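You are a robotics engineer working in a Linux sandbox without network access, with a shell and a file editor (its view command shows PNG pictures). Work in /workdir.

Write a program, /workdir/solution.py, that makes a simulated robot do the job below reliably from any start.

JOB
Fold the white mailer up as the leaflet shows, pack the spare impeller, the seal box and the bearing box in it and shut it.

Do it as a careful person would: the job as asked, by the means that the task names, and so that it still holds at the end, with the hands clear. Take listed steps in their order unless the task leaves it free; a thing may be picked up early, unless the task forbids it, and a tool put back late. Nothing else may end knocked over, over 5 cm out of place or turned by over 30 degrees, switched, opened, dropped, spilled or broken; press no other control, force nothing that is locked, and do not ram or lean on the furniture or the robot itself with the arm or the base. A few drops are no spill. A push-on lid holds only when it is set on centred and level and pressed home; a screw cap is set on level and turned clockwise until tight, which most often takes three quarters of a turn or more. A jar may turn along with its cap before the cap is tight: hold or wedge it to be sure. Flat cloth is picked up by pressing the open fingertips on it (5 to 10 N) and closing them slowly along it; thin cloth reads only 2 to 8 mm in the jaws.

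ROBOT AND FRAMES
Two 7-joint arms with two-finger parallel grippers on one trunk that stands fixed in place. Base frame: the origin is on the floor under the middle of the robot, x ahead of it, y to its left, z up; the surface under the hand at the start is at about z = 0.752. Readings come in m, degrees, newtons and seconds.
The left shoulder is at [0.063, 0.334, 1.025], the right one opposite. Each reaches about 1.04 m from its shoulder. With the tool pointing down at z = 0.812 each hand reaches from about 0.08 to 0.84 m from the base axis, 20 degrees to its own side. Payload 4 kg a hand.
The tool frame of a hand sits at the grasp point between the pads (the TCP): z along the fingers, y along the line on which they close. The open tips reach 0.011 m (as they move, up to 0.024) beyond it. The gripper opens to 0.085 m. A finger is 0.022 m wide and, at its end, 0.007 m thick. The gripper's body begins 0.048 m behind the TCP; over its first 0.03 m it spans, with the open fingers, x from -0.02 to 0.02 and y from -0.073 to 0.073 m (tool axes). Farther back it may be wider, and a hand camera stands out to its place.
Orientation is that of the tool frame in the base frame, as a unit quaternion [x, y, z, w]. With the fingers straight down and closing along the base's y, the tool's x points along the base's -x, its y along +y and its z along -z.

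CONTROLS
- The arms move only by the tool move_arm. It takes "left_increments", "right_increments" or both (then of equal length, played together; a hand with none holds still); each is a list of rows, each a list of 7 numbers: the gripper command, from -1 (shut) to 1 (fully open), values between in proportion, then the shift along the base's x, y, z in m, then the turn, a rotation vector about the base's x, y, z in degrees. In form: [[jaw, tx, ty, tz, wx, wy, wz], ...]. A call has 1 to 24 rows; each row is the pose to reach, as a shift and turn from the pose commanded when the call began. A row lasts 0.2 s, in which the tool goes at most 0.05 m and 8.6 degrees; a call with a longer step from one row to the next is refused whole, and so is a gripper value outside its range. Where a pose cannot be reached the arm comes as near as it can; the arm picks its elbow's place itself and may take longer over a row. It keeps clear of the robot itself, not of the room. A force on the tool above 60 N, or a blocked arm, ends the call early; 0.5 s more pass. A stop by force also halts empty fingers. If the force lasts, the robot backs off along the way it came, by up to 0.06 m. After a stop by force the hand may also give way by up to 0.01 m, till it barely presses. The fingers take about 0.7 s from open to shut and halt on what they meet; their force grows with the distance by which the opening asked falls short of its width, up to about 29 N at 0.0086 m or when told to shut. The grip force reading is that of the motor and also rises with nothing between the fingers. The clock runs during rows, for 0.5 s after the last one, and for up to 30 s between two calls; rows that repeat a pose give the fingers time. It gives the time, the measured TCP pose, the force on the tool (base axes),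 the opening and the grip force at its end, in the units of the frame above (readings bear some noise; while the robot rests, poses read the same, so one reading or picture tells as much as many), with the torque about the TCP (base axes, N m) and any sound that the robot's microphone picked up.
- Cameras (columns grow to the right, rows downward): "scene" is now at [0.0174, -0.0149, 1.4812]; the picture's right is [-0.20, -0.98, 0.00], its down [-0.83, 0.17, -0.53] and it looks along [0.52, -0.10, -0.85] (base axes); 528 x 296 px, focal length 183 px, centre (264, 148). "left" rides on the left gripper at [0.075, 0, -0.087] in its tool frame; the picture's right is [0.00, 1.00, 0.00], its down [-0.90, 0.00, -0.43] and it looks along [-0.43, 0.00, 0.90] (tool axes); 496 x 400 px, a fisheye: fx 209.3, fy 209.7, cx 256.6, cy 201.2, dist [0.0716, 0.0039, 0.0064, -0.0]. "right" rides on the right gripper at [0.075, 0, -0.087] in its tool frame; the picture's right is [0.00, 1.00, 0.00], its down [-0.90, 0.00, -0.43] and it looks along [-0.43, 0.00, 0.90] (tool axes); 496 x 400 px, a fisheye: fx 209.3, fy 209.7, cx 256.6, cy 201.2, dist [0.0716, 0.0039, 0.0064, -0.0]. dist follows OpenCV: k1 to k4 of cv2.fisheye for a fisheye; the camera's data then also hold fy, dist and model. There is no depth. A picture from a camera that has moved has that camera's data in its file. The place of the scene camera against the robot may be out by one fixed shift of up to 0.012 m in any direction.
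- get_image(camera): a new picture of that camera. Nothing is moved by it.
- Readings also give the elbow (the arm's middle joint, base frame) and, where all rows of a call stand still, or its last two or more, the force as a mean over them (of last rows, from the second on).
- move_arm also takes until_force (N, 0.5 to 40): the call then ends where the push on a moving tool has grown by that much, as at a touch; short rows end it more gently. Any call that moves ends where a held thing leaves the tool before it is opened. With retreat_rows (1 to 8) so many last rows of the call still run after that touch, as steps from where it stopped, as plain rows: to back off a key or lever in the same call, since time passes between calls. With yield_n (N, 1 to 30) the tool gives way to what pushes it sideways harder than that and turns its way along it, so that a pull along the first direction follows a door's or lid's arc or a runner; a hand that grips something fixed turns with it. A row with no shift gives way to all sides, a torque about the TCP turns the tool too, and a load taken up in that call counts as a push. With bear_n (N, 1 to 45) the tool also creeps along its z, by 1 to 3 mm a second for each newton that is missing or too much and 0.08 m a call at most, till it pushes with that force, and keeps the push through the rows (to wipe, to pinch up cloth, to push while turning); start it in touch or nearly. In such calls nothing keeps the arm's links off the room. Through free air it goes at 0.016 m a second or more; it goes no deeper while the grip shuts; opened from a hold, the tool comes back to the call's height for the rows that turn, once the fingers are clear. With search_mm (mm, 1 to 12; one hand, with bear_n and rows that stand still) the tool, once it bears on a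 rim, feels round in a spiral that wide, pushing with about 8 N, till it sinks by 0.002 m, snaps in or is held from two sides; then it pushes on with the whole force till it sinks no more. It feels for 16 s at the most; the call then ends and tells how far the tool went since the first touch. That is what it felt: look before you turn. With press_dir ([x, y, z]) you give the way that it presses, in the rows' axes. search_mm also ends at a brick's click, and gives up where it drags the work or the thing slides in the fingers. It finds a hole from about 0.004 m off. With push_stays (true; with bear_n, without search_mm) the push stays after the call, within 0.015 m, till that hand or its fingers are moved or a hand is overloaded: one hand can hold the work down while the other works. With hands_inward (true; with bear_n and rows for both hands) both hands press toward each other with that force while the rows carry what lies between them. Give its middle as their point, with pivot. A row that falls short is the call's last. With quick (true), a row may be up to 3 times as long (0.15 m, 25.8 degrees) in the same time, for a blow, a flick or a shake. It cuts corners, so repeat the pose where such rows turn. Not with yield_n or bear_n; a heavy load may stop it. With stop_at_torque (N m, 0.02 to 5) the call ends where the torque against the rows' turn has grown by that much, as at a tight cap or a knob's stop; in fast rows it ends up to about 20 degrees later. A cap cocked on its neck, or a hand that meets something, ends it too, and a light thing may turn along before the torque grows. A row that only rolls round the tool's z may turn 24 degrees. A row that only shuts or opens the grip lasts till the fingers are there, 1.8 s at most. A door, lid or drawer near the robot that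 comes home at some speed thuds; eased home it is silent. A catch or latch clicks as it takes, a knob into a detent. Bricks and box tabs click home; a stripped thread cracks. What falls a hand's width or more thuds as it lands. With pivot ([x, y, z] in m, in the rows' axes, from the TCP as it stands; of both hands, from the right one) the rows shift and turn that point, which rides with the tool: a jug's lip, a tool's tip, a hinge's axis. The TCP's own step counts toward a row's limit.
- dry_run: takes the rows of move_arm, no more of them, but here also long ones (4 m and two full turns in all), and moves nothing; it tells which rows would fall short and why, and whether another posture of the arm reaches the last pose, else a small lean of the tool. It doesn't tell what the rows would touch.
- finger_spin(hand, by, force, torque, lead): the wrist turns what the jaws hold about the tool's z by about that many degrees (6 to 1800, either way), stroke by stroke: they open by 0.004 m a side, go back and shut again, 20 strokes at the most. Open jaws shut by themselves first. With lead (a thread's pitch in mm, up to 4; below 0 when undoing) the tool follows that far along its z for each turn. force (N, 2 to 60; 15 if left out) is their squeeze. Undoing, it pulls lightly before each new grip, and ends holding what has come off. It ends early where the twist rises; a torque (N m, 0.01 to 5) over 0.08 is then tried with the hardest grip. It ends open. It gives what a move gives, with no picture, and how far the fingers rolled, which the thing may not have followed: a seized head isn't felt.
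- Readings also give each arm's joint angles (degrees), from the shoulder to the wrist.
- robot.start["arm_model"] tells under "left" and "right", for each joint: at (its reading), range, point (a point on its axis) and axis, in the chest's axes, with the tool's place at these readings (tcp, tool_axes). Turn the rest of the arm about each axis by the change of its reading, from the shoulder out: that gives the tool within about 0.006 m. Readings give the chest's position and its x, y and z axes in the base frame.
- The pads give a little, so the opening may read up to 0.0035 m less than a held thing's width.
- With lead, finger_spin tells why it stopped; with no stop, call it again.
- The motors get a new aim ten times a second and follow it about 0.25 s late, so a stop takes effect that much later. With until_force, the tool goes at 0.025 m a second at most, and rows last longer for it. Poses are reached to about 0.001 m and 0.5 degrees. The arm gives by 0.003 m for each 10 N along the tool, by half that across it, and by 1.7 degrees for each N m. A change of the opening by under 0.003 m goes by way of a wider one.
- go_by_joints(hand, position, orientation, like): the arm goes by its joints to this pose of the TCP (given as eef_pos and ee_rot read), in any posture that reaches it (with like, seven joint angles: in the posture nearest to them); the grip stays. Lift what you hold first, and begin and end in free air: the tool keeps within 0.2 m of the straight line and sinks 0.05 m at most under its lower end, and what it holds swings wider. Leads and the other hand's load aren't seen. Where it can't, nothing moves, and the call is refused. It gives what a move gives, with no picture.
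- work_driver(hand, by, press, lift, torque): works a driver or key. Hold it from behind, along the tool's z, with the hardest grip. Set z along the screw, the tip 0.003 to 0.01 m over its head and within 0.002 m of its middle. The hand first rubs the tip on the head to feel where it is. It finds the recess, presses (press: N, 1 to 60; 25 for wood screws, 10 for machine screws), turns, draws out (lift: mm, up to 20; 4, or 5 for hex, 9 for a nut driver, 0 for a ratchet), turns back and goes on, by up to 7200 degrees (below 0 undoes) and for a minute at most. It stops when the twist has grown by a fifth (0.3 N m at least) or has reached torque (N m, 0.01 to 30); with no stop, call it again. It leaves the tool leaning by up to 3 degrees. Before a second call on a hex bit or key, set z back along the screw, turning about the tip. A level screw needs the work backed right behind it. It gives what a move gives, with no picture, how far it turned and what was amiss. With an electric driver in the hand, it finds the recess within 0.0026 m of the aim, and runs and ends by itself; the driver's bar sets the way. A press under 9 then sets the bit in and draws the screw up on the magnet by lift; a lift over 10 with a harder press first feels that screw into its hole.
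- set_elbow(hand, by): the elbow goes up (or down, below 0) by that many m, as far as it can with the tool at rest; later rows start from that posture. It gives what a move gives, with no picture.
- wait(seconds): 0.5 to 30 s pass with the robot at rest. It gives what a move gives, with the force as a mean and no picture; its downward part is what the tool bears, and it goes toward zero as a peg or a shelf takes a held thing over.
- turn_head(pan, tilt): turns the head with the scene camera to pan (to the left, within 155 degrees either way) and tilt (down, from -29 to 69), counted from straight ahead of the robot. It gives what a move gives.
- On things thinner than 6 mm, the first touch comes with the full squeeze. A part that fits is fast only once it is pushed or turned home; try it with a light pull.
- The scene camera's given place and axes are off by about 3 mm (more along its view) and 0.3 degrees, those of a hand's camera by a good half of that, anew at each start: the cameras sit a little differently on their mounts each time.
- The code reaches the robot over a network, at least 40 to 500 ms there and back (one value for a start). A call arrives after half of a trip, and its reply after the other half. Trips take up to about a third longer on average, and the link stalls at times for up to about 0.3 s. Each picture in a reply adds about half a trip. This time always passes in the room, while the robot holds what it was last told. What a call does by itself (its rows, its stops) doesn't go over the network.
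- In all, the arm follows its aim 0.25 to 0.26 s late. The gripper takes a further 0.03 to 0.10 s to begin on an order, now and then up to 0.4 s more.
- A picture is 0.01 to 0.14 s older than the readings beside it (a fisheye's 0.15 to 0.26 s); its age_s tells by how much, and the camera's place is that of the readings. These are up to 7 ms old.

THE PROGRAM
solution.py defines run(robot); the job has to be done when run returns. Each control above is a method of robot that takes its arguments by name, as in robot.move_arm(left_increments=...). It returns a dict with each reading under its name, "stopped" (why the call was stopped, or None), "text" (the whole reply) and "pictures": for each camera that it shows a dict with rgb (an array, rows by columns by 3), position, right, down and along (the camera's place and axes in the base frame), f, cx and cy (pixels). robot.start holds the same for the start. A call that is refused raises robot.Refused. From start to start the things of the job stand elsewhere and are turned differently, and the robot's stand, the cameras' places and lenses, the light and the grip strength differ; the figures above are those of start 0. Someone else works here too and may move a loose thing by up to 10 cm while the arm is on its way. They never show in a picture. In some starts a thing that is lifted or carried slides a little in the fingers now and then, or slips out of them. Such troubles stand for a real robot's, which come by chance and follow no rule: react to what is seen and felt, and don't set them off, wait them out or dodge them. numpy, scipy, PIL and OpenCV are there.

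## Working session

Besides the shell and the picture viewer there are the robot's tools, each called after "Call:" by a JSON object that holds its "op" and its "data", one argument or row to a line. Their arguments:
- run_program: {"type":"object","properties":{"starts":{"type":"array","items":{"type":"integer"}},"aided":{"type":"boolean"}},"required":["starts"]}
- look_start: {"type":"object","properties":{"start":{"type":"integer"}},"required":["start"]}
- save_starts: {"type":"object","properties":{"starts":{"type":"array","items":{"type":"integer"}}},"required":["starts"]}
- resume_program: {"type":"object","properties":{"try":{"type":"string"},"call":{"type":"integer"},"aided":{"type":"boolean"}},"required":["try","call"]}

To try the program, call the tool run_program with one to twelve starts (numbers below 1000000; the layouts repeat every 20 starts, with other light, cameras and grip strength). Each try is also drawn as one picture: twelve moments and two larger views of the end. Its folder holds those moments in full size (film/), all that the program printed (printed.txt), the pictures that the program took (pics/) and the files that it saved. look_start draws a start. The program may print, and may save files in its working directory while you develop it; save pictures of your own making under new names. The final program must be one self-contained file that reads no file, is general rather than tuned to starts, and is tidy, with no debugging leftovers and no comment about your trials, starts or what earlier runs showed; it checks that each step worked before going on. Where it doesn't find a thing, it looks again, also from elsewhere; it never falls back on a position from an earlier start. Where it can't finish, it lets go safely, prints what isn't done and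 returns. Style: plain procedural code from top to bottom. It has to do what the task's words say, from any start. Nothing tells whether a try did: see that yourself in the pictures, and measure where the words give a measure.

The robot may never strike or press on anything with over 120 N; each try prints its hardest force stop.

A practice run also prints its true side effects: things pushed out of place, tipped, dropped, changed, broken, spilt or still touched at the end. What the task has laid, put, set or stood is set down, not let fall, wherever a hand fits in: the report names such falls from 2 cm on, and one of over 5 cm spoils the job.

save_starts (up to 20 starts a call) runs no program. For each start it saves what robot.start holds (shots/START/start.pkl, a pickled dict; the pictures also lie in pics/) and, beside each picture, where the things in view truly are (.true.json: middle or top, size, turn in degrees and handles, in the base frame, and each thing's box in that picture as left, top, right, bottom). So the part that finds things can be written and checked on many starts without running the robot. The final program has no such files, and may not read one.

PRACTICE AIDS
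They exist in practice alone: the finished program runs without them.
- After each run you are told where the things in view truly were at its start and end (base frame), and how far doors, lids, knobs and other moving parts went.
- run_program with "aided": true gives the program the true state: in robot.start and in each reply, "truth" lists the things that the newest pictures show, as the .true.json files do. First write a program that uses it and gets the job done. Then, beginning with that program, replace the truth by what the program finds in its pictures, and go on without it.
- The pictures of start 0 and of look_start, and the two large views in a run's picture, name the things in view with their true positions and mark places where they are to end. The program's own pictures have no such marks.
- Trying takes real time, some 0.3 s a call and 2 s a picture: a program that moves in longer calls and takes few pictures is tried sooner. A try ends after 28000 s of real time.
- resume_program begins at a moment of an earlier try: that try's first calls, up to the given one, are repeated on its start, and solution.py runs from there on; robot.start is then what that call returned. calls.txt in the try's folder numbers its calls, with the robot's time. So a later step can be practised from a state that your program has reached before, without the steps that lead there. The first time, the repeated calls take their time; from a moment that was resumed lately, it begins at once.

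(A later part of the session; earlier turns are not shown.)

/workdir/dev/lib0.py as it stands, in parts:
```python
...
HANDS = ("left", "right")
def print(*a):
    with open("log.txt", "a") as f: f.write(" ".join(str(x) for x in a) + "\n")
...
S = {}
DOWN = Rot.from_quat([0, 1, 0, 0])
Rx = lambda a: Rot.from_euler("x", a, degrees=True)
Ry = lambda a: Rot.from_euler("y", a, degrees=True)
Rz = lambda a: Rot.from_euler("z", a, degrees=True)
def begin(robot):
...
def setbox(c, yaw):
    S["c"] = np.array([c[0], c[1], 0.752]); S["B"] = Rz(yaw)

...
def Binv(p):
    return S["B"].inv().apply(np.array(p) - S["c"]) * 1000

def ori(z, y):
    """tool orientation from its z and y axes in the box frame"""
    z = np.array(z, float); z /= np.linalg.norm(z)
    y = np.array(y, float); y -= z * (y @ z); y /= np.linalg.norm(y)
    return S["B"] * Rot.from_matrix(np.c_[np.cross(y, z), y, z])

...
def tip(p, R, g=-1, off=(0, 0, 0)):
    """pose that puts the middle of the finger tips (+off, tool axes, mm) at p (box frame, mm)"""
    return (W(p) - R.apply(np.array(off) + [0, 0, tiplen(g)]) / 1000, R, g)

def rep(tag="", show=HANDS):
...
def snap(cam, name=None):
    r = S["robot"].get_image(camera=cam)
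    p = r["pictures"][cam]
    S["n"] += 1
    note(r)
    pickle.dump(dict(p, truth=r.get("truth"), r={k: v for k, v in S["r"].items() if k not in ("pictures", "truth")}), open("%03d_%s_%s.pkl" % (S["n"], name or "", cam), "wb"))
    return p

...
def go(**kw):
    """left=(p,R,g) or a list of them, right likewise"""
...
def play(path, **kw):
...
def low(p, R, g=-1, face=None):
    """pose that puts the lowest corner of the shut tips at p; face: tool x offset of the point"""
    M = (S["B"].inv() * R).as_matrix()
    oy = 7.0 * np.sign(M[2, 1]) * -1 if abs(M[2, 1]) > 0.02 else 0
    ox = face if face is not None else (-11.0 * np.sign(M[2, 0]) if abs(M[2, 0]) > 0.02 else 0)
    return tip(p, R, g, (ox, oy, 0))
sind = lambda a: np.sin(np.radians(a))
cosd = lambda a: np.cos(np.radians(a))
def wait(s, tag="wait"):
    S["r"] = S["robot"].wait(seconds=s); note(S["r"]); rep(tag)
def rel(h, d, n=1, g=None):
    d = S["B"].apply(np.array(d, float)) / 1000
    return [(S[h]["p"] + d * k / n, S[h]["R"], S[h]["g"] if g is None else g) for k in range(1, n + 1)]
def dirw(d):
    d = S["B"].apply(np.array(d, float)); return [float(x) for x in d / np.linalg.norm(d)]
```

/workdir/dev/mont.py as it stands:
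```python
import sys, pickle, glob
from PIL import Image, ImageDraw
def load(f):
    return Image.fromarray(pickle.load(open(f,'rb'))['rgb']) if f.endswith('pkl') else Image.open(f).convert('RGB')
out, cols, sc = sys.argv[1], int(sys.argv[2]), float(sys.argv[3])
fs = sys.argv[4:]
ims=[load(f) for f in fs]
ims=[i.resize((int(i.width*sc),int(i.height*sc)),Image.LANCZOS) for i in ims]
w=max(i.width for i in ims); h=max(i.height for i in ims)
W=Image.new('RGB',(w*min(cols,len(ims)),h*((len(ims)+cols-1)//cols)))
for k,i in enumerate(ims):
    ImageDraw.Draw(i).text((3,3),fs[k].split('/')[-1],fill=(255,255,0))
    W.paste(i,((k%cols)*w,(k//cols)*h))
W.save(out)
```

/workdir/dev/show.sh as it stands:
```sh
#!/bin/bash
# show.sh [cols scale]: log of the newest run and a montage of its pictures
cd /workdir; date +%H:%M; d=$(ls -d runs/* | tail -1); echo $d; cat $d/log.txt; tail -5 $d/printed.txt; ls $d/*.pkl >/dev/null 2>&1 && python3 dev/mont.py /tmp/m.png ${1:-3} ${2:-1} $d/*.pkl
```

```bash
cd /workdir/dev
cat > model.py <<'EOF'
import numpy as np, pickle, cv2
from scipy.spatial.transform import Rotation as Rot
AM = pickle.load(open('/workdir/shots/0/start.pkl','rb'))['arm_model']
CHEST = np.array([0,0,1.0247])
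def fk(h, q):
    m=AM[h]; R=np.eye(3); t=np.zeros(3); pts=[]; axs=[]
    for i in range(7):
        p=np.array(m['point'][i]); a=np.array(m['axis'][i]); a=a/np.linalg.norm(a)
        pts.append(R@p+t+CHEST); axs.append(R@a)
        Ri=Rot.from_rotvec(a*np.radians(q[i]-m['at'][i])).as_matrix()
        t=R@(p-Ri@p)+t; R=R@Ri
    return R@np.array(m['tcp'])+t+CHEST, R@np.array(m['tool_axes']).T, np.array(pts), np.array(axs)
def ik(h,p,R,q0,it=60):
    q=np.array(q0,float); rng=np.array(AM[h]['range'])
    for _ in range(it):
        P,M,pts,ax=fk(h,q)
        e=np.r_[p-P,0.3*Rot.from_matrix(R@M.T).as_rotvec()]
        if np.linalg.norm(e)<1e-4: break
        J=np.vstack([np.cross(ax,P-pts).T,0.3*ax.T])
        dq=np.degrees(J.T@np.linalg.solve(J@J.T+1e-4*np.eye(6),e))
        q=np.clip(q+dq*min(1,10/np.abs(dq).max()),rng[:,0],rng[:,1])
    return q,np.linalg.norm(e),pts

# gripper as boxes (tool frame, mm): (centre, half sizes, rotation about x)
def link(a,b,hw,hx):
    a=np.array(a,float);b=np.array(b,float);d=b-a;L=np.linalg.norm(d);z=np.array([0,d[0],d[1]])/L
    x=np.array([1.,0,0]); return (np.r_[0,(a+b)/2],np.array([hx,hw,L/2+hw*0.5]),np.c_[x,np.cross(z,x),z])
def gripper(gap):
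    B={}; I=np.eye(3)
    dy=gap/2-5.0; dz=np.sqrt(57.1**2-dy**2); ang=np.arctan2(37.6,43)-np.arctan2(dy,dz)
    for s,n in((1,'+'),(-1,'-')):
        k=np.array([30.6,54.9-138.6]); of=k+np.array([31.5*np.cos(ang)+4.1*np.sin(ang),31.5*np.sin(ang)-4.1*np.cos(ang)])
        inf=k+[dy,dz]; ik_=np.array([12.7,61.4-138.6]); ij=ik_+[dy,dz]; pad=inf+[-22,32.4]
        m=lambda p:(s*p[0],p[1])
        B['pad'+n]=(np.array([0,s*(gap/2+3.5),pad[1]]),np.array([11,3.5,18.75]),I)
        B['fin'+n]=link(m(inf),m(ij+[2,5]),6,13.5)
        B['out'+n]=link(m(of),m(inf),5.5,13.5)
        B['okn'+n]=link(m(k),m(of),6,11)
        B['ikn'+n]=link(m(ik_),m(ij),6,19.5)
    B['palm']=(np.array([0,0,-80.]),np.array([15,30,20.]),I)
    B['base']=(np.array([0,0,-130.]),np.array([37.5,37.5,32.]),I)
    B['wrist']=(np.array([0,0,-230.]),np.array([40,40,70.]),I)
    B['cam']=(np.array([81,0,-100.]),np.array([13,13,11.]),Rot.from_euler('y',-25.5,degrees=True).as_matrix())
    B['box']=(np.array([-44,0,-101.]),np.array([13,18,19.]),I)
    B['vis']=(np.array([55,0,-153.]),np.array([22,45,12.]),I)
    return B
def place(B,p,R): return {n:(p+R@c,h,R@M) for n,(c,h,M) in B.items()}
def boxdist(b,P):
    c,h,M=b; q=np.abs((P-c)@M)-h
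    return np.linalg.norm(np.maximum(q,0),axis=-1)+np.minimum(q.max(-1),0)
def corners(b):
    c,h,M=b; return np.array([c+M@(h*[i,j,k]) for i in(-1,1) for j in(-1,1) for k in(-1,1)])
def edgepts(b,n=9):
    C=corners(b); out=[]
    for i in range(8):
        for k in (1,2,4):
            if not i&k: out.append(np.linspace(C[i],C[i|k],n))
    return np.vstack(out)

def mir(P): return [(-u,v) for u,v in P][::-1]
EAR=[(90,55),(134,55),(138,59),(138,109),(113,122.5),(90,124)]
WING=[(81.5,127.5),(100,131),(118,141),(135,155),(148.5,170),(148.5,196),(81.5,219.5)]
PAN={'floor':(None,None,None,[(-93.3,-51.4),(93.3,-51.4),(93.3,51.4),(-93.3,51.4)]),
 'fw':('floor',(0,-51.4),(-1,0),[(-90,-126),(90,-126),(90,-51.4),(-90,-51.4)]),
 'bw':('floor',(0,51.4),(1,0),[(-90,51.4),(90,51.4),(90,125.8),(-90,125.8)]),
 'lid':('bw',(0,125.8),(1,0),[(-82.5,125.8),(82.5,125.8),(82.5,225.5),(-82.5,225.5)]),
 'tf':('lid',(0,225.5),(1,0),[(-78,225.5),(78,225.5),(78,275),(72,289),(58,295),(-58,295),(-72,289),(-78,275)])}
for s,n in((1,'r'),(-1,'l')):
    f=(lambda P:P) if s>0 else mir
    PAN[n+'be']=('bw',(90*s,0),(0,-s),f(EAR)); PAN[n+'fe']=('fw',(90*s,0),(0,-s),f([(u,-v) for u,v in EAR]))
    PAN[n+'ow']=('floor',(93.4*s,0),(0,-s),f([(93.4,-53.5),(168,-53.5),(168,53.5),(93.4,53.5)]))
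    PAN[n+'wt']=(n+'ow',(168*s,0),(0,-s),f([(168,-49),(175,-49),(175,49),(168,49)]))
    PAN[n+'iw']=(n+'wt',(175*s,0),(0,-s),f([(175,-49),(248.5,-46),(248.5,46),(175,49)]))
    PAN[n+'lw']=('lid',(81.5*s,0),(0,-s),f(WING))
def frames(A):
    F={}
    for n,(par,piv,ax,poly) in PAN.items():
        if par is None: F[n]=(np.eye(3),np.array([0,0,1.35])); continue
        R,t=F[par]; p=np.r_[piv,0.]; Ri=Rot.from_rotvec(np.r_[ax,0.]*np.radians(A.get(n,0))).as_matrix()
        F[n]=(R@Ri,R@(p-Ri@p)+t)
    return F
def _samp(poly,d=3):
    P=np.array(poly,np.float32); out=[np.linspace(P[i],P[(i+1)%len(P)],int(np.linalg.norm(P[i]-P[(i+1)%len(P)])/1.5)+2) for i in range(len(P))]
    g=np.array([(u,v) for u in np.arange(P[:,0].min(),P[:,0].max(),d) for v in np.arange(P[:,1].min(),P[:,1].max(),d) if cv2.pointPolygonTest(P,(float(u),float(v)),False)>0])
    Q=np.vstack(out+[g]); return np.c_[Q,np.zeros(len(Q))]
SAMP={n:_samp(v[3]) for n,v in PAN.items()}
def cardpts(A):
    F=frames(A); return {n:SAMP[n]@F[n][0].T+F[n][1] for n in PAN}
def clear(G,A,lim=8):
    out={}
    for n,P in cardpts(A).items():
        for k,b in G.items():
            d=boxdist(b,P).min()-1.35
            if d<lim and d<out.get(n,(99,))[0]: out[n]=(round(d,1),k)
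    d,k=min((corners(b)[:,2].min(),k) for k,b in G.items())
    if d<lim: out['table']=(round(d,1),k)
    return out
def handgap(G1,G2):
    return min((round(min(boxdist(b,edgepts(a)).min(),boxdist(a,edgepts(b)).min()),1),k,l) for k,a in G1.items() for l,b in G2.items())
def draw(A,Gs,views=((0,0),(90,0),(0,90),(-35,30)),size=400,sc=0.85,centre=(0,20,90)):
    F=frames(A); ims=[]
    polys=[(np.c_[np.array(v[3]),np.zeros(len(v[3]))]@F[n][0].T+F[n][1],(235,235,235)) for n,v in PAN.items()]
    for G,col in zip(Gs,((200,120,60),(60,120,220))):
        for b in G.values():
            C=corners(b)
            for f in((0,1,3,2),(4,5,7,6),(0,1,5,4),(2,3,7,6),(0,2,6,4),(1,3,7,5)): polys.append((C[list(f)],col))
    for az,el in views:
        M=(Rot.from_euler('x',el,degrees=True)*Rot.from_euler('z',-az,degrees=True)).as_matrix()
        im=np.full((size,size,3),(90,140,90),np.uint8); zb=np.full((size,size),1e9); yy,xx=np.mgrid[:size,:size]
        for P,col in polys:
            Q=(P-centre)@M.T; q=np.c_[size/2+Q[:,0]*sc,size/2-Q[:,2]*sc,Q[:,1]]
            n=np.cross(q[1]-q[0],q[2]-q[0]); n/=np.linalg.norm(n)+1e-9
            m=np.zeros((size,size),np.uint8); pi=np.round(q[:,:2]).astype(np.int32); cv2.fillPoly(m,[pi],1); cv2.polylines(m,[pi],True,2)
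            z=np.clip(q[0,2]-(n[0]*(xx-q[0,0])+n[1]*(yy-q[0,1]))/(n[2] if abs(n[2])>1e-3 else 1e-3),q[:,2].min(),q[:,2].max())-(m==2)*1.0
            k=(m>0)&(z<zb); zb[k]=z[k]; im[k]=np.array(col)*(0.55+0.45*abs(n[2])); im[k&(m==2)]=(20,20,20)
        ims.append(im)
    return np.hstack(ims)
EOF
cat > /tmp/a.py <<'EOF'
import sys; sys.path.insert(0,'/workdir/dev')
from model import *
P,M,_,_=fk('left',[15.9, 42.0, -32.7, 128.9, -17.2, 0.9, 165.1]); print(P,Rot.from_matrix(M).as_quat())
P,M,_,_=fk('right',[142.2, -59.1, 121.1, 125.4, 63.9, 19.3, 111.1]); print(P,Rot.from_matrix(M).as_quat())
exec(open('/workdir/dev/lib0.py').read().replace('def print(','def print_(')); setbox([0,0],0)
def G(t): return place(gripper((t[2]+1)*42.5),Binv(t[0]),t[1].as_matrix())
RR = ori([-sind(45),0,-cosd(45)], [-1,0,0]); RL = ori([0,0,-1], [-1,0,0])
a=G(low([-60,-50,60],RL,face=-11)); b=G(low([10,35,3],RR))
for th in (80,90,99): print(th,clear(b,dict(fw=th)))
print(handgap(a,b))
RL2 = ori([sind(25),sind(10),-cosd(25)], [-1,0,0]); print(handgap(G(low([-60,-115,22],RL2,face=-11)),b))
cv2.imwrite('/tmp/m.png',np.vstack([draw(dict(fw=98),[a,b]),draw(dict(fw=90,bw=90,lfe=90,rfe=90,lbe=90,rbe=90,low=90,row=90,lwt=90,rwt=90,liw=90,riw=90),[G(tip([0,0,4],RL,0.6))])]))
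EOF
python3 /tmp/a.py
```

```text
[ 0.28958626 -0.00703485  0.77717832] [ 0.05854108  0.9745761  -0.21526913 -0.02082221]
[ 0.4354565  -0.15070109  0.77590727] [0.05484359 0.96368511 0.26079983 0.01693053]
80 {'floor': (np.float64(0.5), 'pad-'), 'bw': (np.float64(4.2), 'pad-'), 'table': (np.float64(2.8), 'pad-')}
90 {'floor': (np.float64(0.5), 'pad-'), 'fw': (np.float64(-0.3), 'cam'), 'bw': (np.float64(4.2), 'pad-'), 'rfe': (np.float64(0.7), 'cam'), 'table': (np.float64(2.8), 'pad-')}
99 {'floor': (np.float64(0.5), 'pad-'), 'fw': (np.float64(5.3), 'cam'), 'bw': (np.float64(4.2), 'pad-'), 'rfe': (np.float64(5.4), 'cam'), 'table': (np.float64(2.8), 'pad-')}
(np.float64(78.8), 'out-', 'out+')
(np.float64(135.7), 'out-', 'cam')
```

View /tmp/m.png

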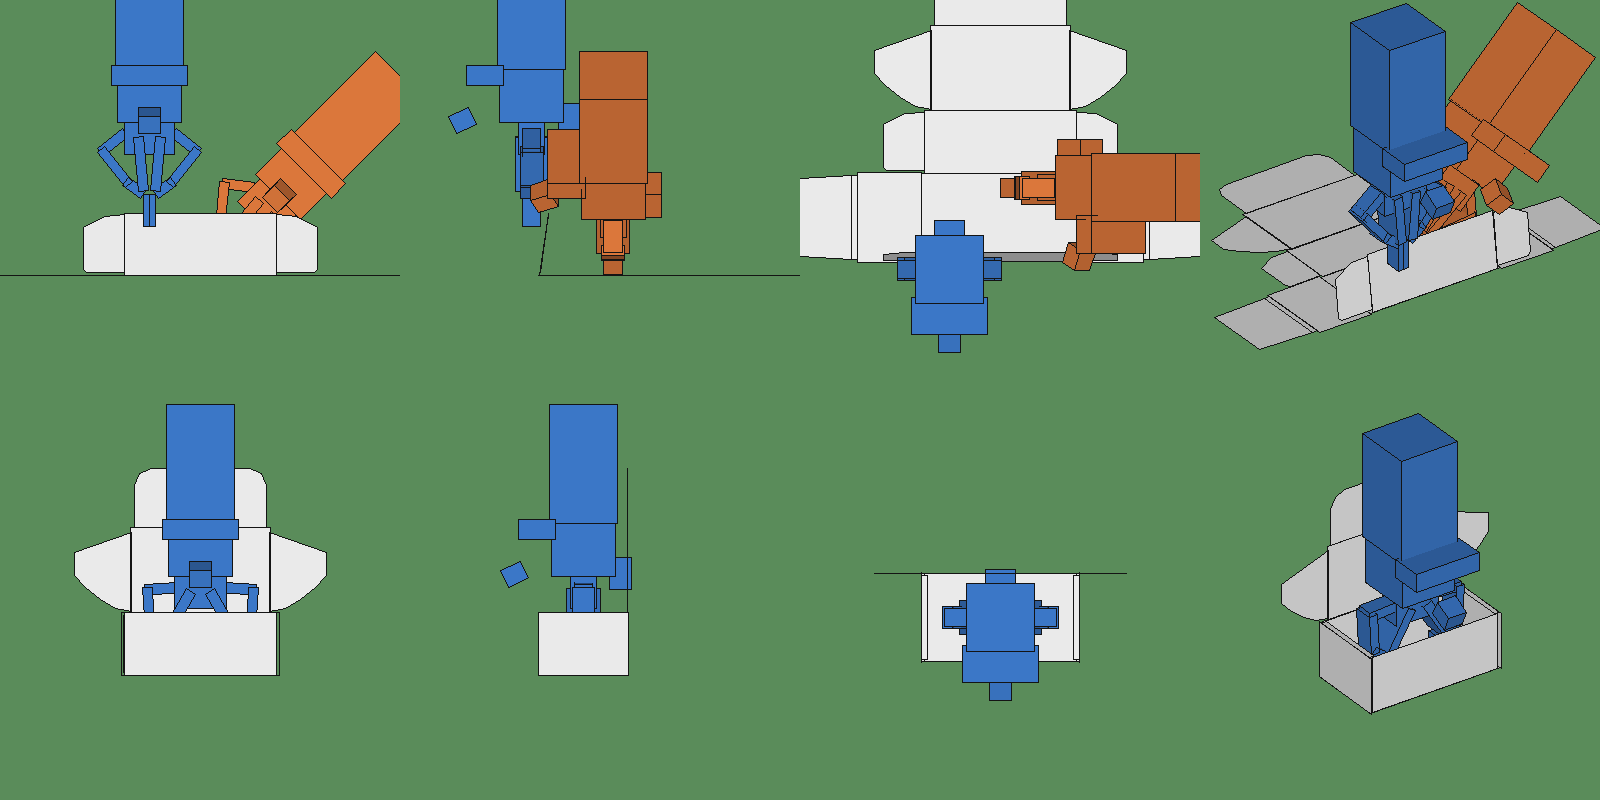

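```bash
cd /workdir/dev && cat >> lib0.py <<'EOF'

R0 = Rot.from_matrix([[0, -1, 0], [-1, 0, 0], [0, 0, -1]])
def lean(a=0, b=0, roll=0):
    """wrist toward +u by a, toward +v by b; camera toward -v at roll 0"""
    return S["B"] * Rx(-b) * Ry(a) * Rz(roll) * R0
def against(p, R, n, g=-1):
    """tips' middle on the line through p along n, so far back that their foremost corner is level with p"""
    n = np.array(n, float); n /= np.linalg.norm(n)
    t = (S["B"].inv() * R).inv().apply(n)
    return tip(np.array(p, float) - n * (11 * abs(t[0]) + (7 + (g + 1) * 21.25) * abs(t[1])), R, g)
def down(p, R, g=-1): return against(p, R, (0, 0, -1), g)
def ang(n): return S["T"].get(n, {}).get("now")
EOF
cat > e5.py <<'EOF'
def run(robot):
    begin(robot)
    setbox([.416,-.087], -96.6)
    go(left=(np.array([0.4,0.25,1.0]),DOWN,-1), right=[down([0,40,200],lean(),1),down([0,40,10],lean(),1)]); snap("scene")
    go(right=down([0,40,-1],lean(),1), v=0.004); rep("press")
    setbox([.43,0], -90)
    go(right=down([0,40,-1],lean(),1), v=0.012, w=3); rep("drag")
    go(right=down([0,40,40],lean(),1)); rep("up")
    m=S["T"]["white mailer"]; print(m, S["T"].get("back wall"))
    setbox(m["centre"], m["yaw"])
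    RH=lean(25,20); RL=lean(); U=-25
    go(right=[down([15,38,40],RH),down([15,38,8],RH)], left=[against([U,-130,200],RL,(0,1,0)),against([U,-130,6],RL,(0,1,0))])
    go(right=down([15,38,-9],RH), left=against([U,-128,-2],RL,(0,1,0)), v=0.004); rep("press")
    play({"left":rel("left",[0,0,0],4)}, bear_n=15, press_dir=dirw([0,1,0])); rep("bear")
    p,R,g=S["left"]["p"],S["left"]["R"],-1
    play({"left":[(p+S["B"].apply([0,74.6*(1-cosd(t)),74.6*sind(t)])/1000,R,g) for t in np.arange(3,55,3)]}, bear_n=15, press_dir=dirw([0,1,0])); rep("lift")
    go(left=rel("left",[0,-45,0]), right=rel("right",[0,0,3])); rep("off")
    RL=lean(-20,-10); U=-55
    def at(th, r=60):
        n=np.array([0,sind(th),cosd(th)])
        return against(np.array([U,-51.4-r*cosd(th),1.35+r*sind(th)])-1.35*n, RL, n)
    go(left=[against([U,-135,50],RL,(0,1,0)),against([U,-130,22],RL,(0,1,0))]); rep("under")
    go(left=[at(t) for t in np.arange(30,136,7.5)]); rep("135"); snap("scene"); snap("right")
    go(left=[at(t) for t in np.arange(120,59,-15)]); rep("rel"); wait(3)
    go(left=[at(t) for t in np.arange(75,136,15)]); rep("135"); wait(20)
    go(left=[at(t) for t in np.arange(120,59,-15)]); rep("rel"); wait(3)
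    go(left=[at(t) for t in list(np.arange(75,136,15))+[140]]); rep("140"); 
    go(left=[at(t) for t in np.arange(120,59,-15)]); rep("rel")
    go(left=[at(t) for t in list(np.arange(75,136,15))+[145]]); rep("145"); 
    go(left=[at(t) for t in np.arange(120,59,-15)]); rep("rel"); wait(20)
    snap("scene")
EOF
cat lib0.py e5.py > ../solution.py
```

```text
(no output)
```

Call:
{"op": "run_program", "data": {
  "starts": [0],
  "aided": true
}}

```text
start 0: the program ran to its end; ended at 90 s after 26 calls; force stops 0; side effects: kit mailer is still touched; picture: runs/012_start0/film.png
truly, at the start (base frame, m): white mailer middle [0.416, -0.087, 0.753], turned -97.0 degrees; spare impeller middle [0.565, 0.207, 0.76], turned -132.0 degrees; white mailer inside top [0.42, -0.088, 0.755], turned -97.0 degrees; seal box middle [0.512, -0.355, 0.76], turned 89.0 degrees; bearing box middle [0.373, -0.45, 0.76], turned 63.0 degrees; white mailer left front ear middle [0.342, 0.035, 0.753], turned to -0.0 degrees (shut 90.0, open 0.0); white mailer left outer wall middle [0.431, 0.043, 0.753], turned to -0.0 degrees (shut 90.0, open 0.0); white mailer left wall top middle [0.435, 0.084, 0.753], turned to 0.0 degrees (shut 90.0, open 0.0); white mailer left inner wall middle [0.44, 0.123, 0.753], turned to 0.0 degrees (shut 90.0, open 0.0); white mailer front wall middle [0.328, -0.077, 0.753], turned to -0.0 degrees (shut 90.0, open 0.0); white mailer right inner wall middle [0.392, -0.297, 0.753], turned to 0.0 degrees (shut 90.0, open 0.0); white mailer left back ear middle [0.516, 0.015, 0.753], turned to 0.0 degrees (shut 90.0, open 0.0); white mailer right wall top middle [0.396, -0.258, 0.753], turned to 0.0 degrees (shut 90.0, open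 0.0); white mailer right outer wall middle [0.401, -0.217, 0.753], turned to -0.0 degrees (shut 90.0, open 0.0); white mailer right back ear middle [0.49, -0.209, 0.753], turned to 0.0 degrees (shut 90.0, open 0.0); white mailer back wall middle [0.504, -0.097, 0.753], turned to -0.0 degrees (shut 90.0, open 0.0)
truly, at the end (base frame, m): white mailer middle [0.423, -0.085, 0.753], turned -99.0 degrees; spare impeller middle [0.565, 0.207, 0.76], turned -132.0 degrees; white mailer inside top [0.427, -0.086, 0.755], turned -99.0 degrees; seal box middle [0.512, -0.355, 0.76], turned 89.0 degrees; bearing box middle [0.373, -0.45, 0.76], turned 63.0 degrees; white mailer back wall middle [0.511, -0.1, 0.753], turned to 0.0 degrees (shut 90.0, open 0.0); white mailer front wall middle [0.366, -0.076, 0.79], turned to 80.6 degrees (shut 90.0, open 0.0); white mailer left front ear middle [0.384, 0.035, 0.789], turned to -0.3 degrees (shut 90.0, open 0.0); white mailer right back ear middle [0.491, -0.211, 0.754], turned to 0.3 degrees (shut 90.0, open 0.0); white mailer right outer wall middle [0.402, -0.215, 0.754], turned to 0.1 degrees (shut 90.0, open 0.0); white mailer right front ear middle [0.348, -0.187, 0.789], turned to -0.3 degrees (shut 90.0, open 0.0); white mailer lid middle [0.597, -0.114, 0.754], turned to -0.0 degrees (shut 90.0, open 0.0); white mailer left outer wall middle [0.444, 0.044, 0.754], turned to 0.1 degrees (shut 90.0, open 0.0); white mailer left back ear middle [0.527, 0.012, 0.754], turned to 0.4 degrees (shut 90.0, open 0.0); white mailer right wall top middle [0.395, -0.255, 0.754], turned to -0.0 degrees (shut 90.0, open 0.0); white mailer right lid wing middle [0.578, -0.222, 0.754], turned to 0.1 degrees (shut 90.0, open 0.0)
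truly, parts that move: white mailer left front ear turns from 90 (shut) to 0 (open) degrees: -0 at the start, -11.3 to -0 on the way, -0.3 at the end; white mailer left outer wall turns from 90 (shut) to 0 (open) degrees: -0 at the start, -0 to 0.6 on the way, 0.1 at the end; white mailer left wall top turns from 90 (shut) to 0 (open) degrees: 0 at the start, -0.1 to 0 on the way, -0.1 at the end; white mailer left inner wall turns from 90 (shut) to 0 (open) degrees: 0 at the start, 0 to 0 on the way, -0 at the end; white mailer front wall turns from 90 (shut) to 0 (open) degrees: -0 at the start, -0 to 141 on the way, 80.6 at the end; white mailer right inner wall turns from 90 (shut) to 0 (open) degrees: 0 at the start, 0 to 0 on the way, 0 at the end; white mailer left back ear turns from 90 (shut) to 0 (open) degrees: 0 at the start, 0 to 0.4 on the way, 0.4 at the end; white mailer right wall top turns from 90 (shut) to 0 (open) degrees: 0 at the start, 0 to 0 on the way, -0 at the end
```

```bash
/workdir/dev/show.sh 2 1
```

```text
17:00
runs/012_start0
press     L(-333.5,-55.2,226.6)F(0.4,-0.2,-1.3) R(-0.3,41.0,2.8)F(0.6,-0.4,6.7)g85.2 | (0,0,1) y-97 t0 
   resync right [ -5.1 -38.6   3.5] [175.4, -82.4, 92.4, 96.9, 82.9, 86.9, 85.6]
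drag      L(-250.5,-30.6,226.6)F(0.5,0.3,-0.2) R(38.6,34.9,2.8)F(2.7,-1.0,5.2)g85.6 | (87,-14,1) y-97 t0 
   resync right [ -4.9 -38.4 -37.4] [175.4, -83.0, 91.7, 96.9, 83.4, 87.7, 85.5]
up        L(-250.6,-30.5,226.5)F(-0.0,-1.0,-1.4) R(38.4,35.1,2.9)F(3.0,-0.8,3.8)g85.6 | (87,-14,1) y-97 t0 
{'name': 'white mailer', 'centre': [0.416, -0.087, 0.753], 'size': [0.186, 0.103, 0.003], 'yaw': -97.0, 'tilt': 0, 'foot_top_z': [0.752, 0.755]} {'name': 'white mailer back wall', 'centre': [0.504, -0.097, 0.753], 'moves': 'turns', 'axis': [-0.11, -0.99, 0.0], 'pivot': [0.467, -0.092, 0.753], 'now': 0.0, 'shut_open': [90.0, 0.0]}
press     L(-24.1,-139.5,-0.2)F(-0.7,-2.3,4.6) R(15.3,36.7,6.6)F(3.3,-5.3,23.4) | (0,0,1) y-97 t0 
bear      L(-24.2,-137.5,0.1)F(-0.9,-13.4,7.3) R(15.3,36.8,6.6)F(3.1,-5.7,23.4) | (0,0,1) y-97 t0 
lift      L(-26.0,-104.2,59.7)F(-3.7,-8.3,7.1) R(15.6,40.2,6.5)F(1.1,0.9,22.5) | (-1,4,1) y-98 t0 fw=52 row=1
off       L(-23.6,-142.7,56.7)F(-0.6,-0.8,0.1) R(15.5,40.2,6.6)F(0.8,1.7,16.0) | (-1,4,1) y-98 t0 fw=21
under     L(-52.9,-136.7,18.9)F(-0.5,-0.5,0.6) R(15.5,40.2,6.5)F(1.7,1.5,17.2) | (-1,4,1) y-98 t0 fw=21
135       L(-54.3,-10.4,48.1)F(0.6,-2.4,-0.1) R(16.0,40.9,6.5)F(2.0,1.4,16.5) | (-2,7,2) y-99 t0 fw=133
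rel       L(-53.6,-86.9,44.4)F(-0.3,0.2,-0.1) R(15.9,40.8,6.5)F(3.0,1.5,16.4) | (-2,7,1) y-99 t0 fw=70
wait      L(-53.6,-86.9,44.4)F(0.5,0.2,0.6) R(15.9,40.7,6.5)F(1.4,2.5,16.2) | (-2,7,1) y-99 t0 fw=70
135       L(-53.6,-10.3,49.1)F(-0.7,-2.2,-0.1) R(15.9,40.7,6.5)F(1.4,2.0,17.4) | (-2,7,2) y-99 t0 fw=133
wait      L(-53.8,-10.6,49.5)F(-1.0,-1.7,0.9) R(15.9,40.6,6.5)F(1.7,3.6,16.2) | (-2,7,1) y-99 t0 fw=132
rel       L(-53.6,-86.5,45.5)F(-0.1,-0.2,0.9) R(15.9,40.6,6.5)F(1.8,2.3,16.3) | (-2,7,1) y-99 t0 fw=78
wait      L(-54.0,-86.4,45.0)F(-0.9,0.3,-0.5) R(15.9,40.5,6.5)F(1.5,2.2,17.1) | (-2,7,1) y-99 t0 fw=78
140       L(-54.6,-8.2,44.9)F(-0.3,-5.1,2.3) R(15.8,40.5,6.5)F(1.0,1.7,17.1) | (-2,7,1) y-99 t0 fw=137 lfe=-3 rfe=-3
rel       L(-54.5,-86.0,44.8)F(-0.1,0.2,-0.9) R(15.8,40.5,6.5)F(2.2,2.1,15.7) | (-2,7,1) y-99 t0 fw=79 lfe=-1 rfe=-1
145       L(-54.8,-4.7,41.5)F(-2.2,-7.2,5.2) R(15.8,40.5,6.5)F(1.4,2.4,16.8) | (-2,7,1) y-99 t0 fw=141 lfe=-9 rfe=-9
rel       L(-53.1,-85.9,44.0)F(-0.6,-0.3,-0.2) R(15.8,40.5,6.5)F(1.0,1.7,16.3) | (-2,7,1) y-99 t0 fw=81
wait      L(-53.1,-85.9,44.3)F(-0.5,1.3,-0.1) R(15.7,40.4,6.5)F(1.1,1.7,17.2) | (-3,7,1) y-99 t0 fw=81
```

```bash
cd /workdir; ls; ls dev; cat dev/lib0.py
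```

```text
dev
pics
runs
shots
solution.py
start0
cam.py
e1.py
e2.py
e3.py
e4.py
e5.py
lib0.py
model.py
mont.py
show.sh
import numpy as np, cv2, pickle, json
from scipy.spatial.transform import Rotation as Rot, Slerp
np.set_printoptions(precision=1, suppress=True, linewidth=160)
HANDS = ("left", "right")
def print(*a):
    with open("log.txt", "a") as f: f.write(" ".join(str(x) for x in a) + "\n")
def fm(v, k=1): return "(" + ",".join("%.*f" % (k, x) for x in v) + ")"
S = {}
DOWN = Rot.from_quat([0, 1, 0, 0])
Rx = lambda a: Rot.from_euler("x", a, degrees=True)
Ry = lambda a: Rot.from_euler("y", a, degrees=True)
Rz = lambda a: Rot.from_euler("z", a, degrees=True)

def begin(robot):
    S["robot"] = robot
    S["r"] = robot.start
    S["n"] = 0
    S["T"] = {}
    for h in HANDS:
        S[h] = dict(p=np.array(robot.start[h + "_eef_pos"], float), R=Rot.from_quat(robot.start[h + "_ee_rot"]),
                    g=float(np.clip(robot.start[h + "_finger_gap"] / 0.0425 - 1, -1, 1)))
    note(robot.start)

def note(r):
    S["T"] = {t["name"].replace("white mailer ", ""): t for t in (r.get("truth") or [])}

def setbox(c, yaw):
    S["c"] = np.array([c[0], c[1], 0.752]); S["B"] = Rz(yaw)

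def W(p):
    return S["c"] + S["B"].apply(np.array(p, float) / 1000)

def Binv(p):
    return S["B"].inv().apply(np.array(p) - S["c"]) * 1000

def ori(z, y):
    """tool orientation from its z and y axes in the box frame"""
    z = np.array(z, float); z /= np.linalg.norm(z)
    y = np.array(y, float); y -= z * (y @ z); y /= np.linalg.norm(y)
    return S["B"] * Rot.from_matrix(np.c_[np.cross(y, z), y, z])

def tiplen(g):
    gap = (g + 1) * 42.5
    return (np.sqrt(57.1**2 - (gap / 2 - 5.0) ** 2) - 43) * 0.94 + 11

def tip(p, R, g=-1, off=(0, 0, 0)):
    """pose that puts the middle of the finger tips (+off, tool axes, mm) at p (box frame, mm)"""
    return (W(p) - R.apply(np.array(off) + [0, 0, tiplen(g)]) / 1000, R, g)

def rep(tag="", show=HANDS):
    r = S["r"]
    s = "%-9s" % tag
    for h in show:
        R = Rot.from_quat(r[h + "_ee_rot"])
        g = r[h + "_finger_gap"] / 0.0425 - 1
        p = Binv(np.array(r[h + "_eef_pos"]) + R.apply([0, 0, tiplen(g) / 1000]))
        s += " %s%sF%s" % (h[0].upper(), fm(p), fm(S["B"].inv().apply(r[h + "_ft_force"])))
        if g > -0.99: s += "g%.1f" % (r[h + "_finger_gap"] * 1000)
    T = S["T"]
    if T:
        m = T.get("white mailer")
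        s += " | " + ("%s y%.0f t%.0f " % (fm(Binv(m["centre"]), 0), m["yaw"], m["tilt"]) if m else "") + " ".join("%s=%.0f" % ("".join(w[0] for w in n.split()) if n != "lid" else n, t["now"]) for n, t in sorted(T.items()) if abs(t.get("now", 0)) > 0.6)
    print(s)

def snap(cam, name=None):
    r = S["robot"].get_image(camera=cam)
    p = r["pictures"][cam]
    S["n"] += 1
    note(r)
    pickle.dump(dict(p, truth=r.get("truth"), r={k: v for k, v in S["r"].items() if k not in ("pictures", "truth")}), open("%03d_%s_%s.pkl" % (S["n"], name or "", cam), "wb"))
    return p

def seg(a, b, n):
    rv = (b[1] * a[1].inv()).as_rotvec()
    return [(a[0] + (np.array(b[0]) - a[0]) * k / n, Rot.from_rotvec(rv * k / n) * a[1], b[2]) for k in range(1, n + 1)]

def go(**kw):
    """left=(p,R,g) or a list of them, right likewise"""
    v = kw.pop("v", 0.045); w = kw.pop("w", 8.0); hold = kw.pop("hold", 0)
    tg = {h: kw.pop(h) for h in HANDS if h in kw}
    tg = {h: t if isinstance(t, list) else [t] for h, t in tg.items()}
    m = max(len(t) for t in tg.values())
    cur = {h: (S[h]["p"], S[h]["R"], S[h]["g"]) for h in tg}
    path = {h: [] for h in tg}
    for i in range(m):
        nx = {h: t[min(i, len(t) - 1)] for h, t in tg.items()}
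        n = 1
        for h in tg:
            n = max(n, int(np.ceil(np.linalg.norm(nx[h][0] - cur[h][0]) / v)), int(np.ceil(np.degrees((nx[h][1] * cur[h][1].inv()).magnitude()) / w)))
        for h in tg:
            path[h] += seg(cur[h], nx[h], n)
            cur[h] = path[h][-1]
    for h in tg:
        path[h] += [path[h][-1]] * hold
    return play(path, **kw)

def play(path, **kw):
    n = len(next(iter(path.values())))
    for i in range(0, n, 24):
        a = {}
        for h, L in path.items():
            a[h + "_increments"] = [[float(g)] + [float(x) for x in p - S[h]["p"]] + [float(x) for x in np.degrees((R * S[h]["R"].inv()).as_rotvec())] for p, R, g in L[i:i + 24]]
        r = S["robot"].move_arm(**a, **kw)
        S["r"] = r
        note(r)
        extra = [l for l in r["text"].split("\n") if not l.startswith(("t:", "left", "right", "chest", "head", "stops so far", "stopped"))]
        with open("full.txt", "a") as f: f.write("%.1f %s %s %s %s\n" % (r["t"], r["left_joint angles"], r["right_joint angles"], r["left_elbow"], r["right_elbow"]))
        if extra: print("   TEXT", extra)
        for h, L in path.items():
            p, R, g = L[i:i + 24][-1]
            S[h] = dict(p=np.array(p), R=R, g=g)
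            if kw.get("bear_n") and not r["stopped"]:
                S[h]["p"] = np.array(r[h + "_eef_pos"])
            elif r["stopped"] or np.linalg.norm(p - r[h + "_eef_pos"]) > 0.016:
                print("   resync", h, (np.array(r[h + "_eef_pos"]) - p) * 1000, r[h + "_joint angles"])
                S[h] = dict(p=np.array(r[h + "_eef_pos"]), R=Rot.from_quat(r[h + "_ee_rot"]), g=g)
        if r["stopped"]:
            print("   STOP", r["stopped"]); break
    return r

def truebox():
    m = S["T"]["white mailer"]
    ax = [t for n, t in S["T"].items() if n in ("back wall", "lid")]
    setbox(m["centre"], m["yaw"])

def low(p, R, g=-1, face=None):
    """pose that puts the lowest corner of the shut tips at p; face: tool x offset of the point"""
    M = (S["B"].inv() * R).as_matrix()
    oy = 7.0 * np.sign(M[2, 1]) * -1 if abs(M[2, 1]) > 0.02 else 0
    ox = face if face is not None else (-11.0 * np.sign(M[2, 0]) if abs(M[2, 0]) > 0.02 else 0)
    return tip(p, R, g, (ox, oy, 0))
sind = lambda a: np.sin(np.radians(a))
cosd = lambda a: np.cos(np.radians(a))

def wait(s, tag="wait"):
    S["r"] = S["robot"].wait(seconds=s); note(S["r"]); rep(tag)
def rel(h, d, n=1, g=None):
    d = S["B"].apply(np.array(d, float)) / 1000
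    return [(S[h]["p"] + d * k / n, S[h]["R"], S[h]["g"] if g is None else g) for k in range(1, n + 1)]
def dirw(d):
    d = S["B"].apply(np.array(d, float)); return [float(x) for x in d / np.linalg.norm(d)]

R0 = Rot.from_matrix([[0, -1, 0], [-1, 0, 0], [0, 0, -1]])
def lean(a=0, b=0, roll=0):
    """wrist toward +u by a, toward +v by b; camera toward -v at roll 0"""
    return S["B"] * Rx(-b) * Ry(a) * Rz(roll) * R0
def against(p, R, n, g=-1):
    """tips' middle on the line through p along n, so far back that their foremost corner is level with p"""
    n = np.array(n, float); n /= np.linalg.norm(n)
    t = (S["B"].inv() * R).inv().apply(n)
    return tip(np.array(p, float) - n * (11 * abs(t[0]) + (7 + (g + 1) * 21.25) * abs(t[1])), R, g)
def down(p, R, g=-1): return against(p, R, (0, 0, -1), g)
def ang(n): return S["T"].get(n, {}).get("now")
```

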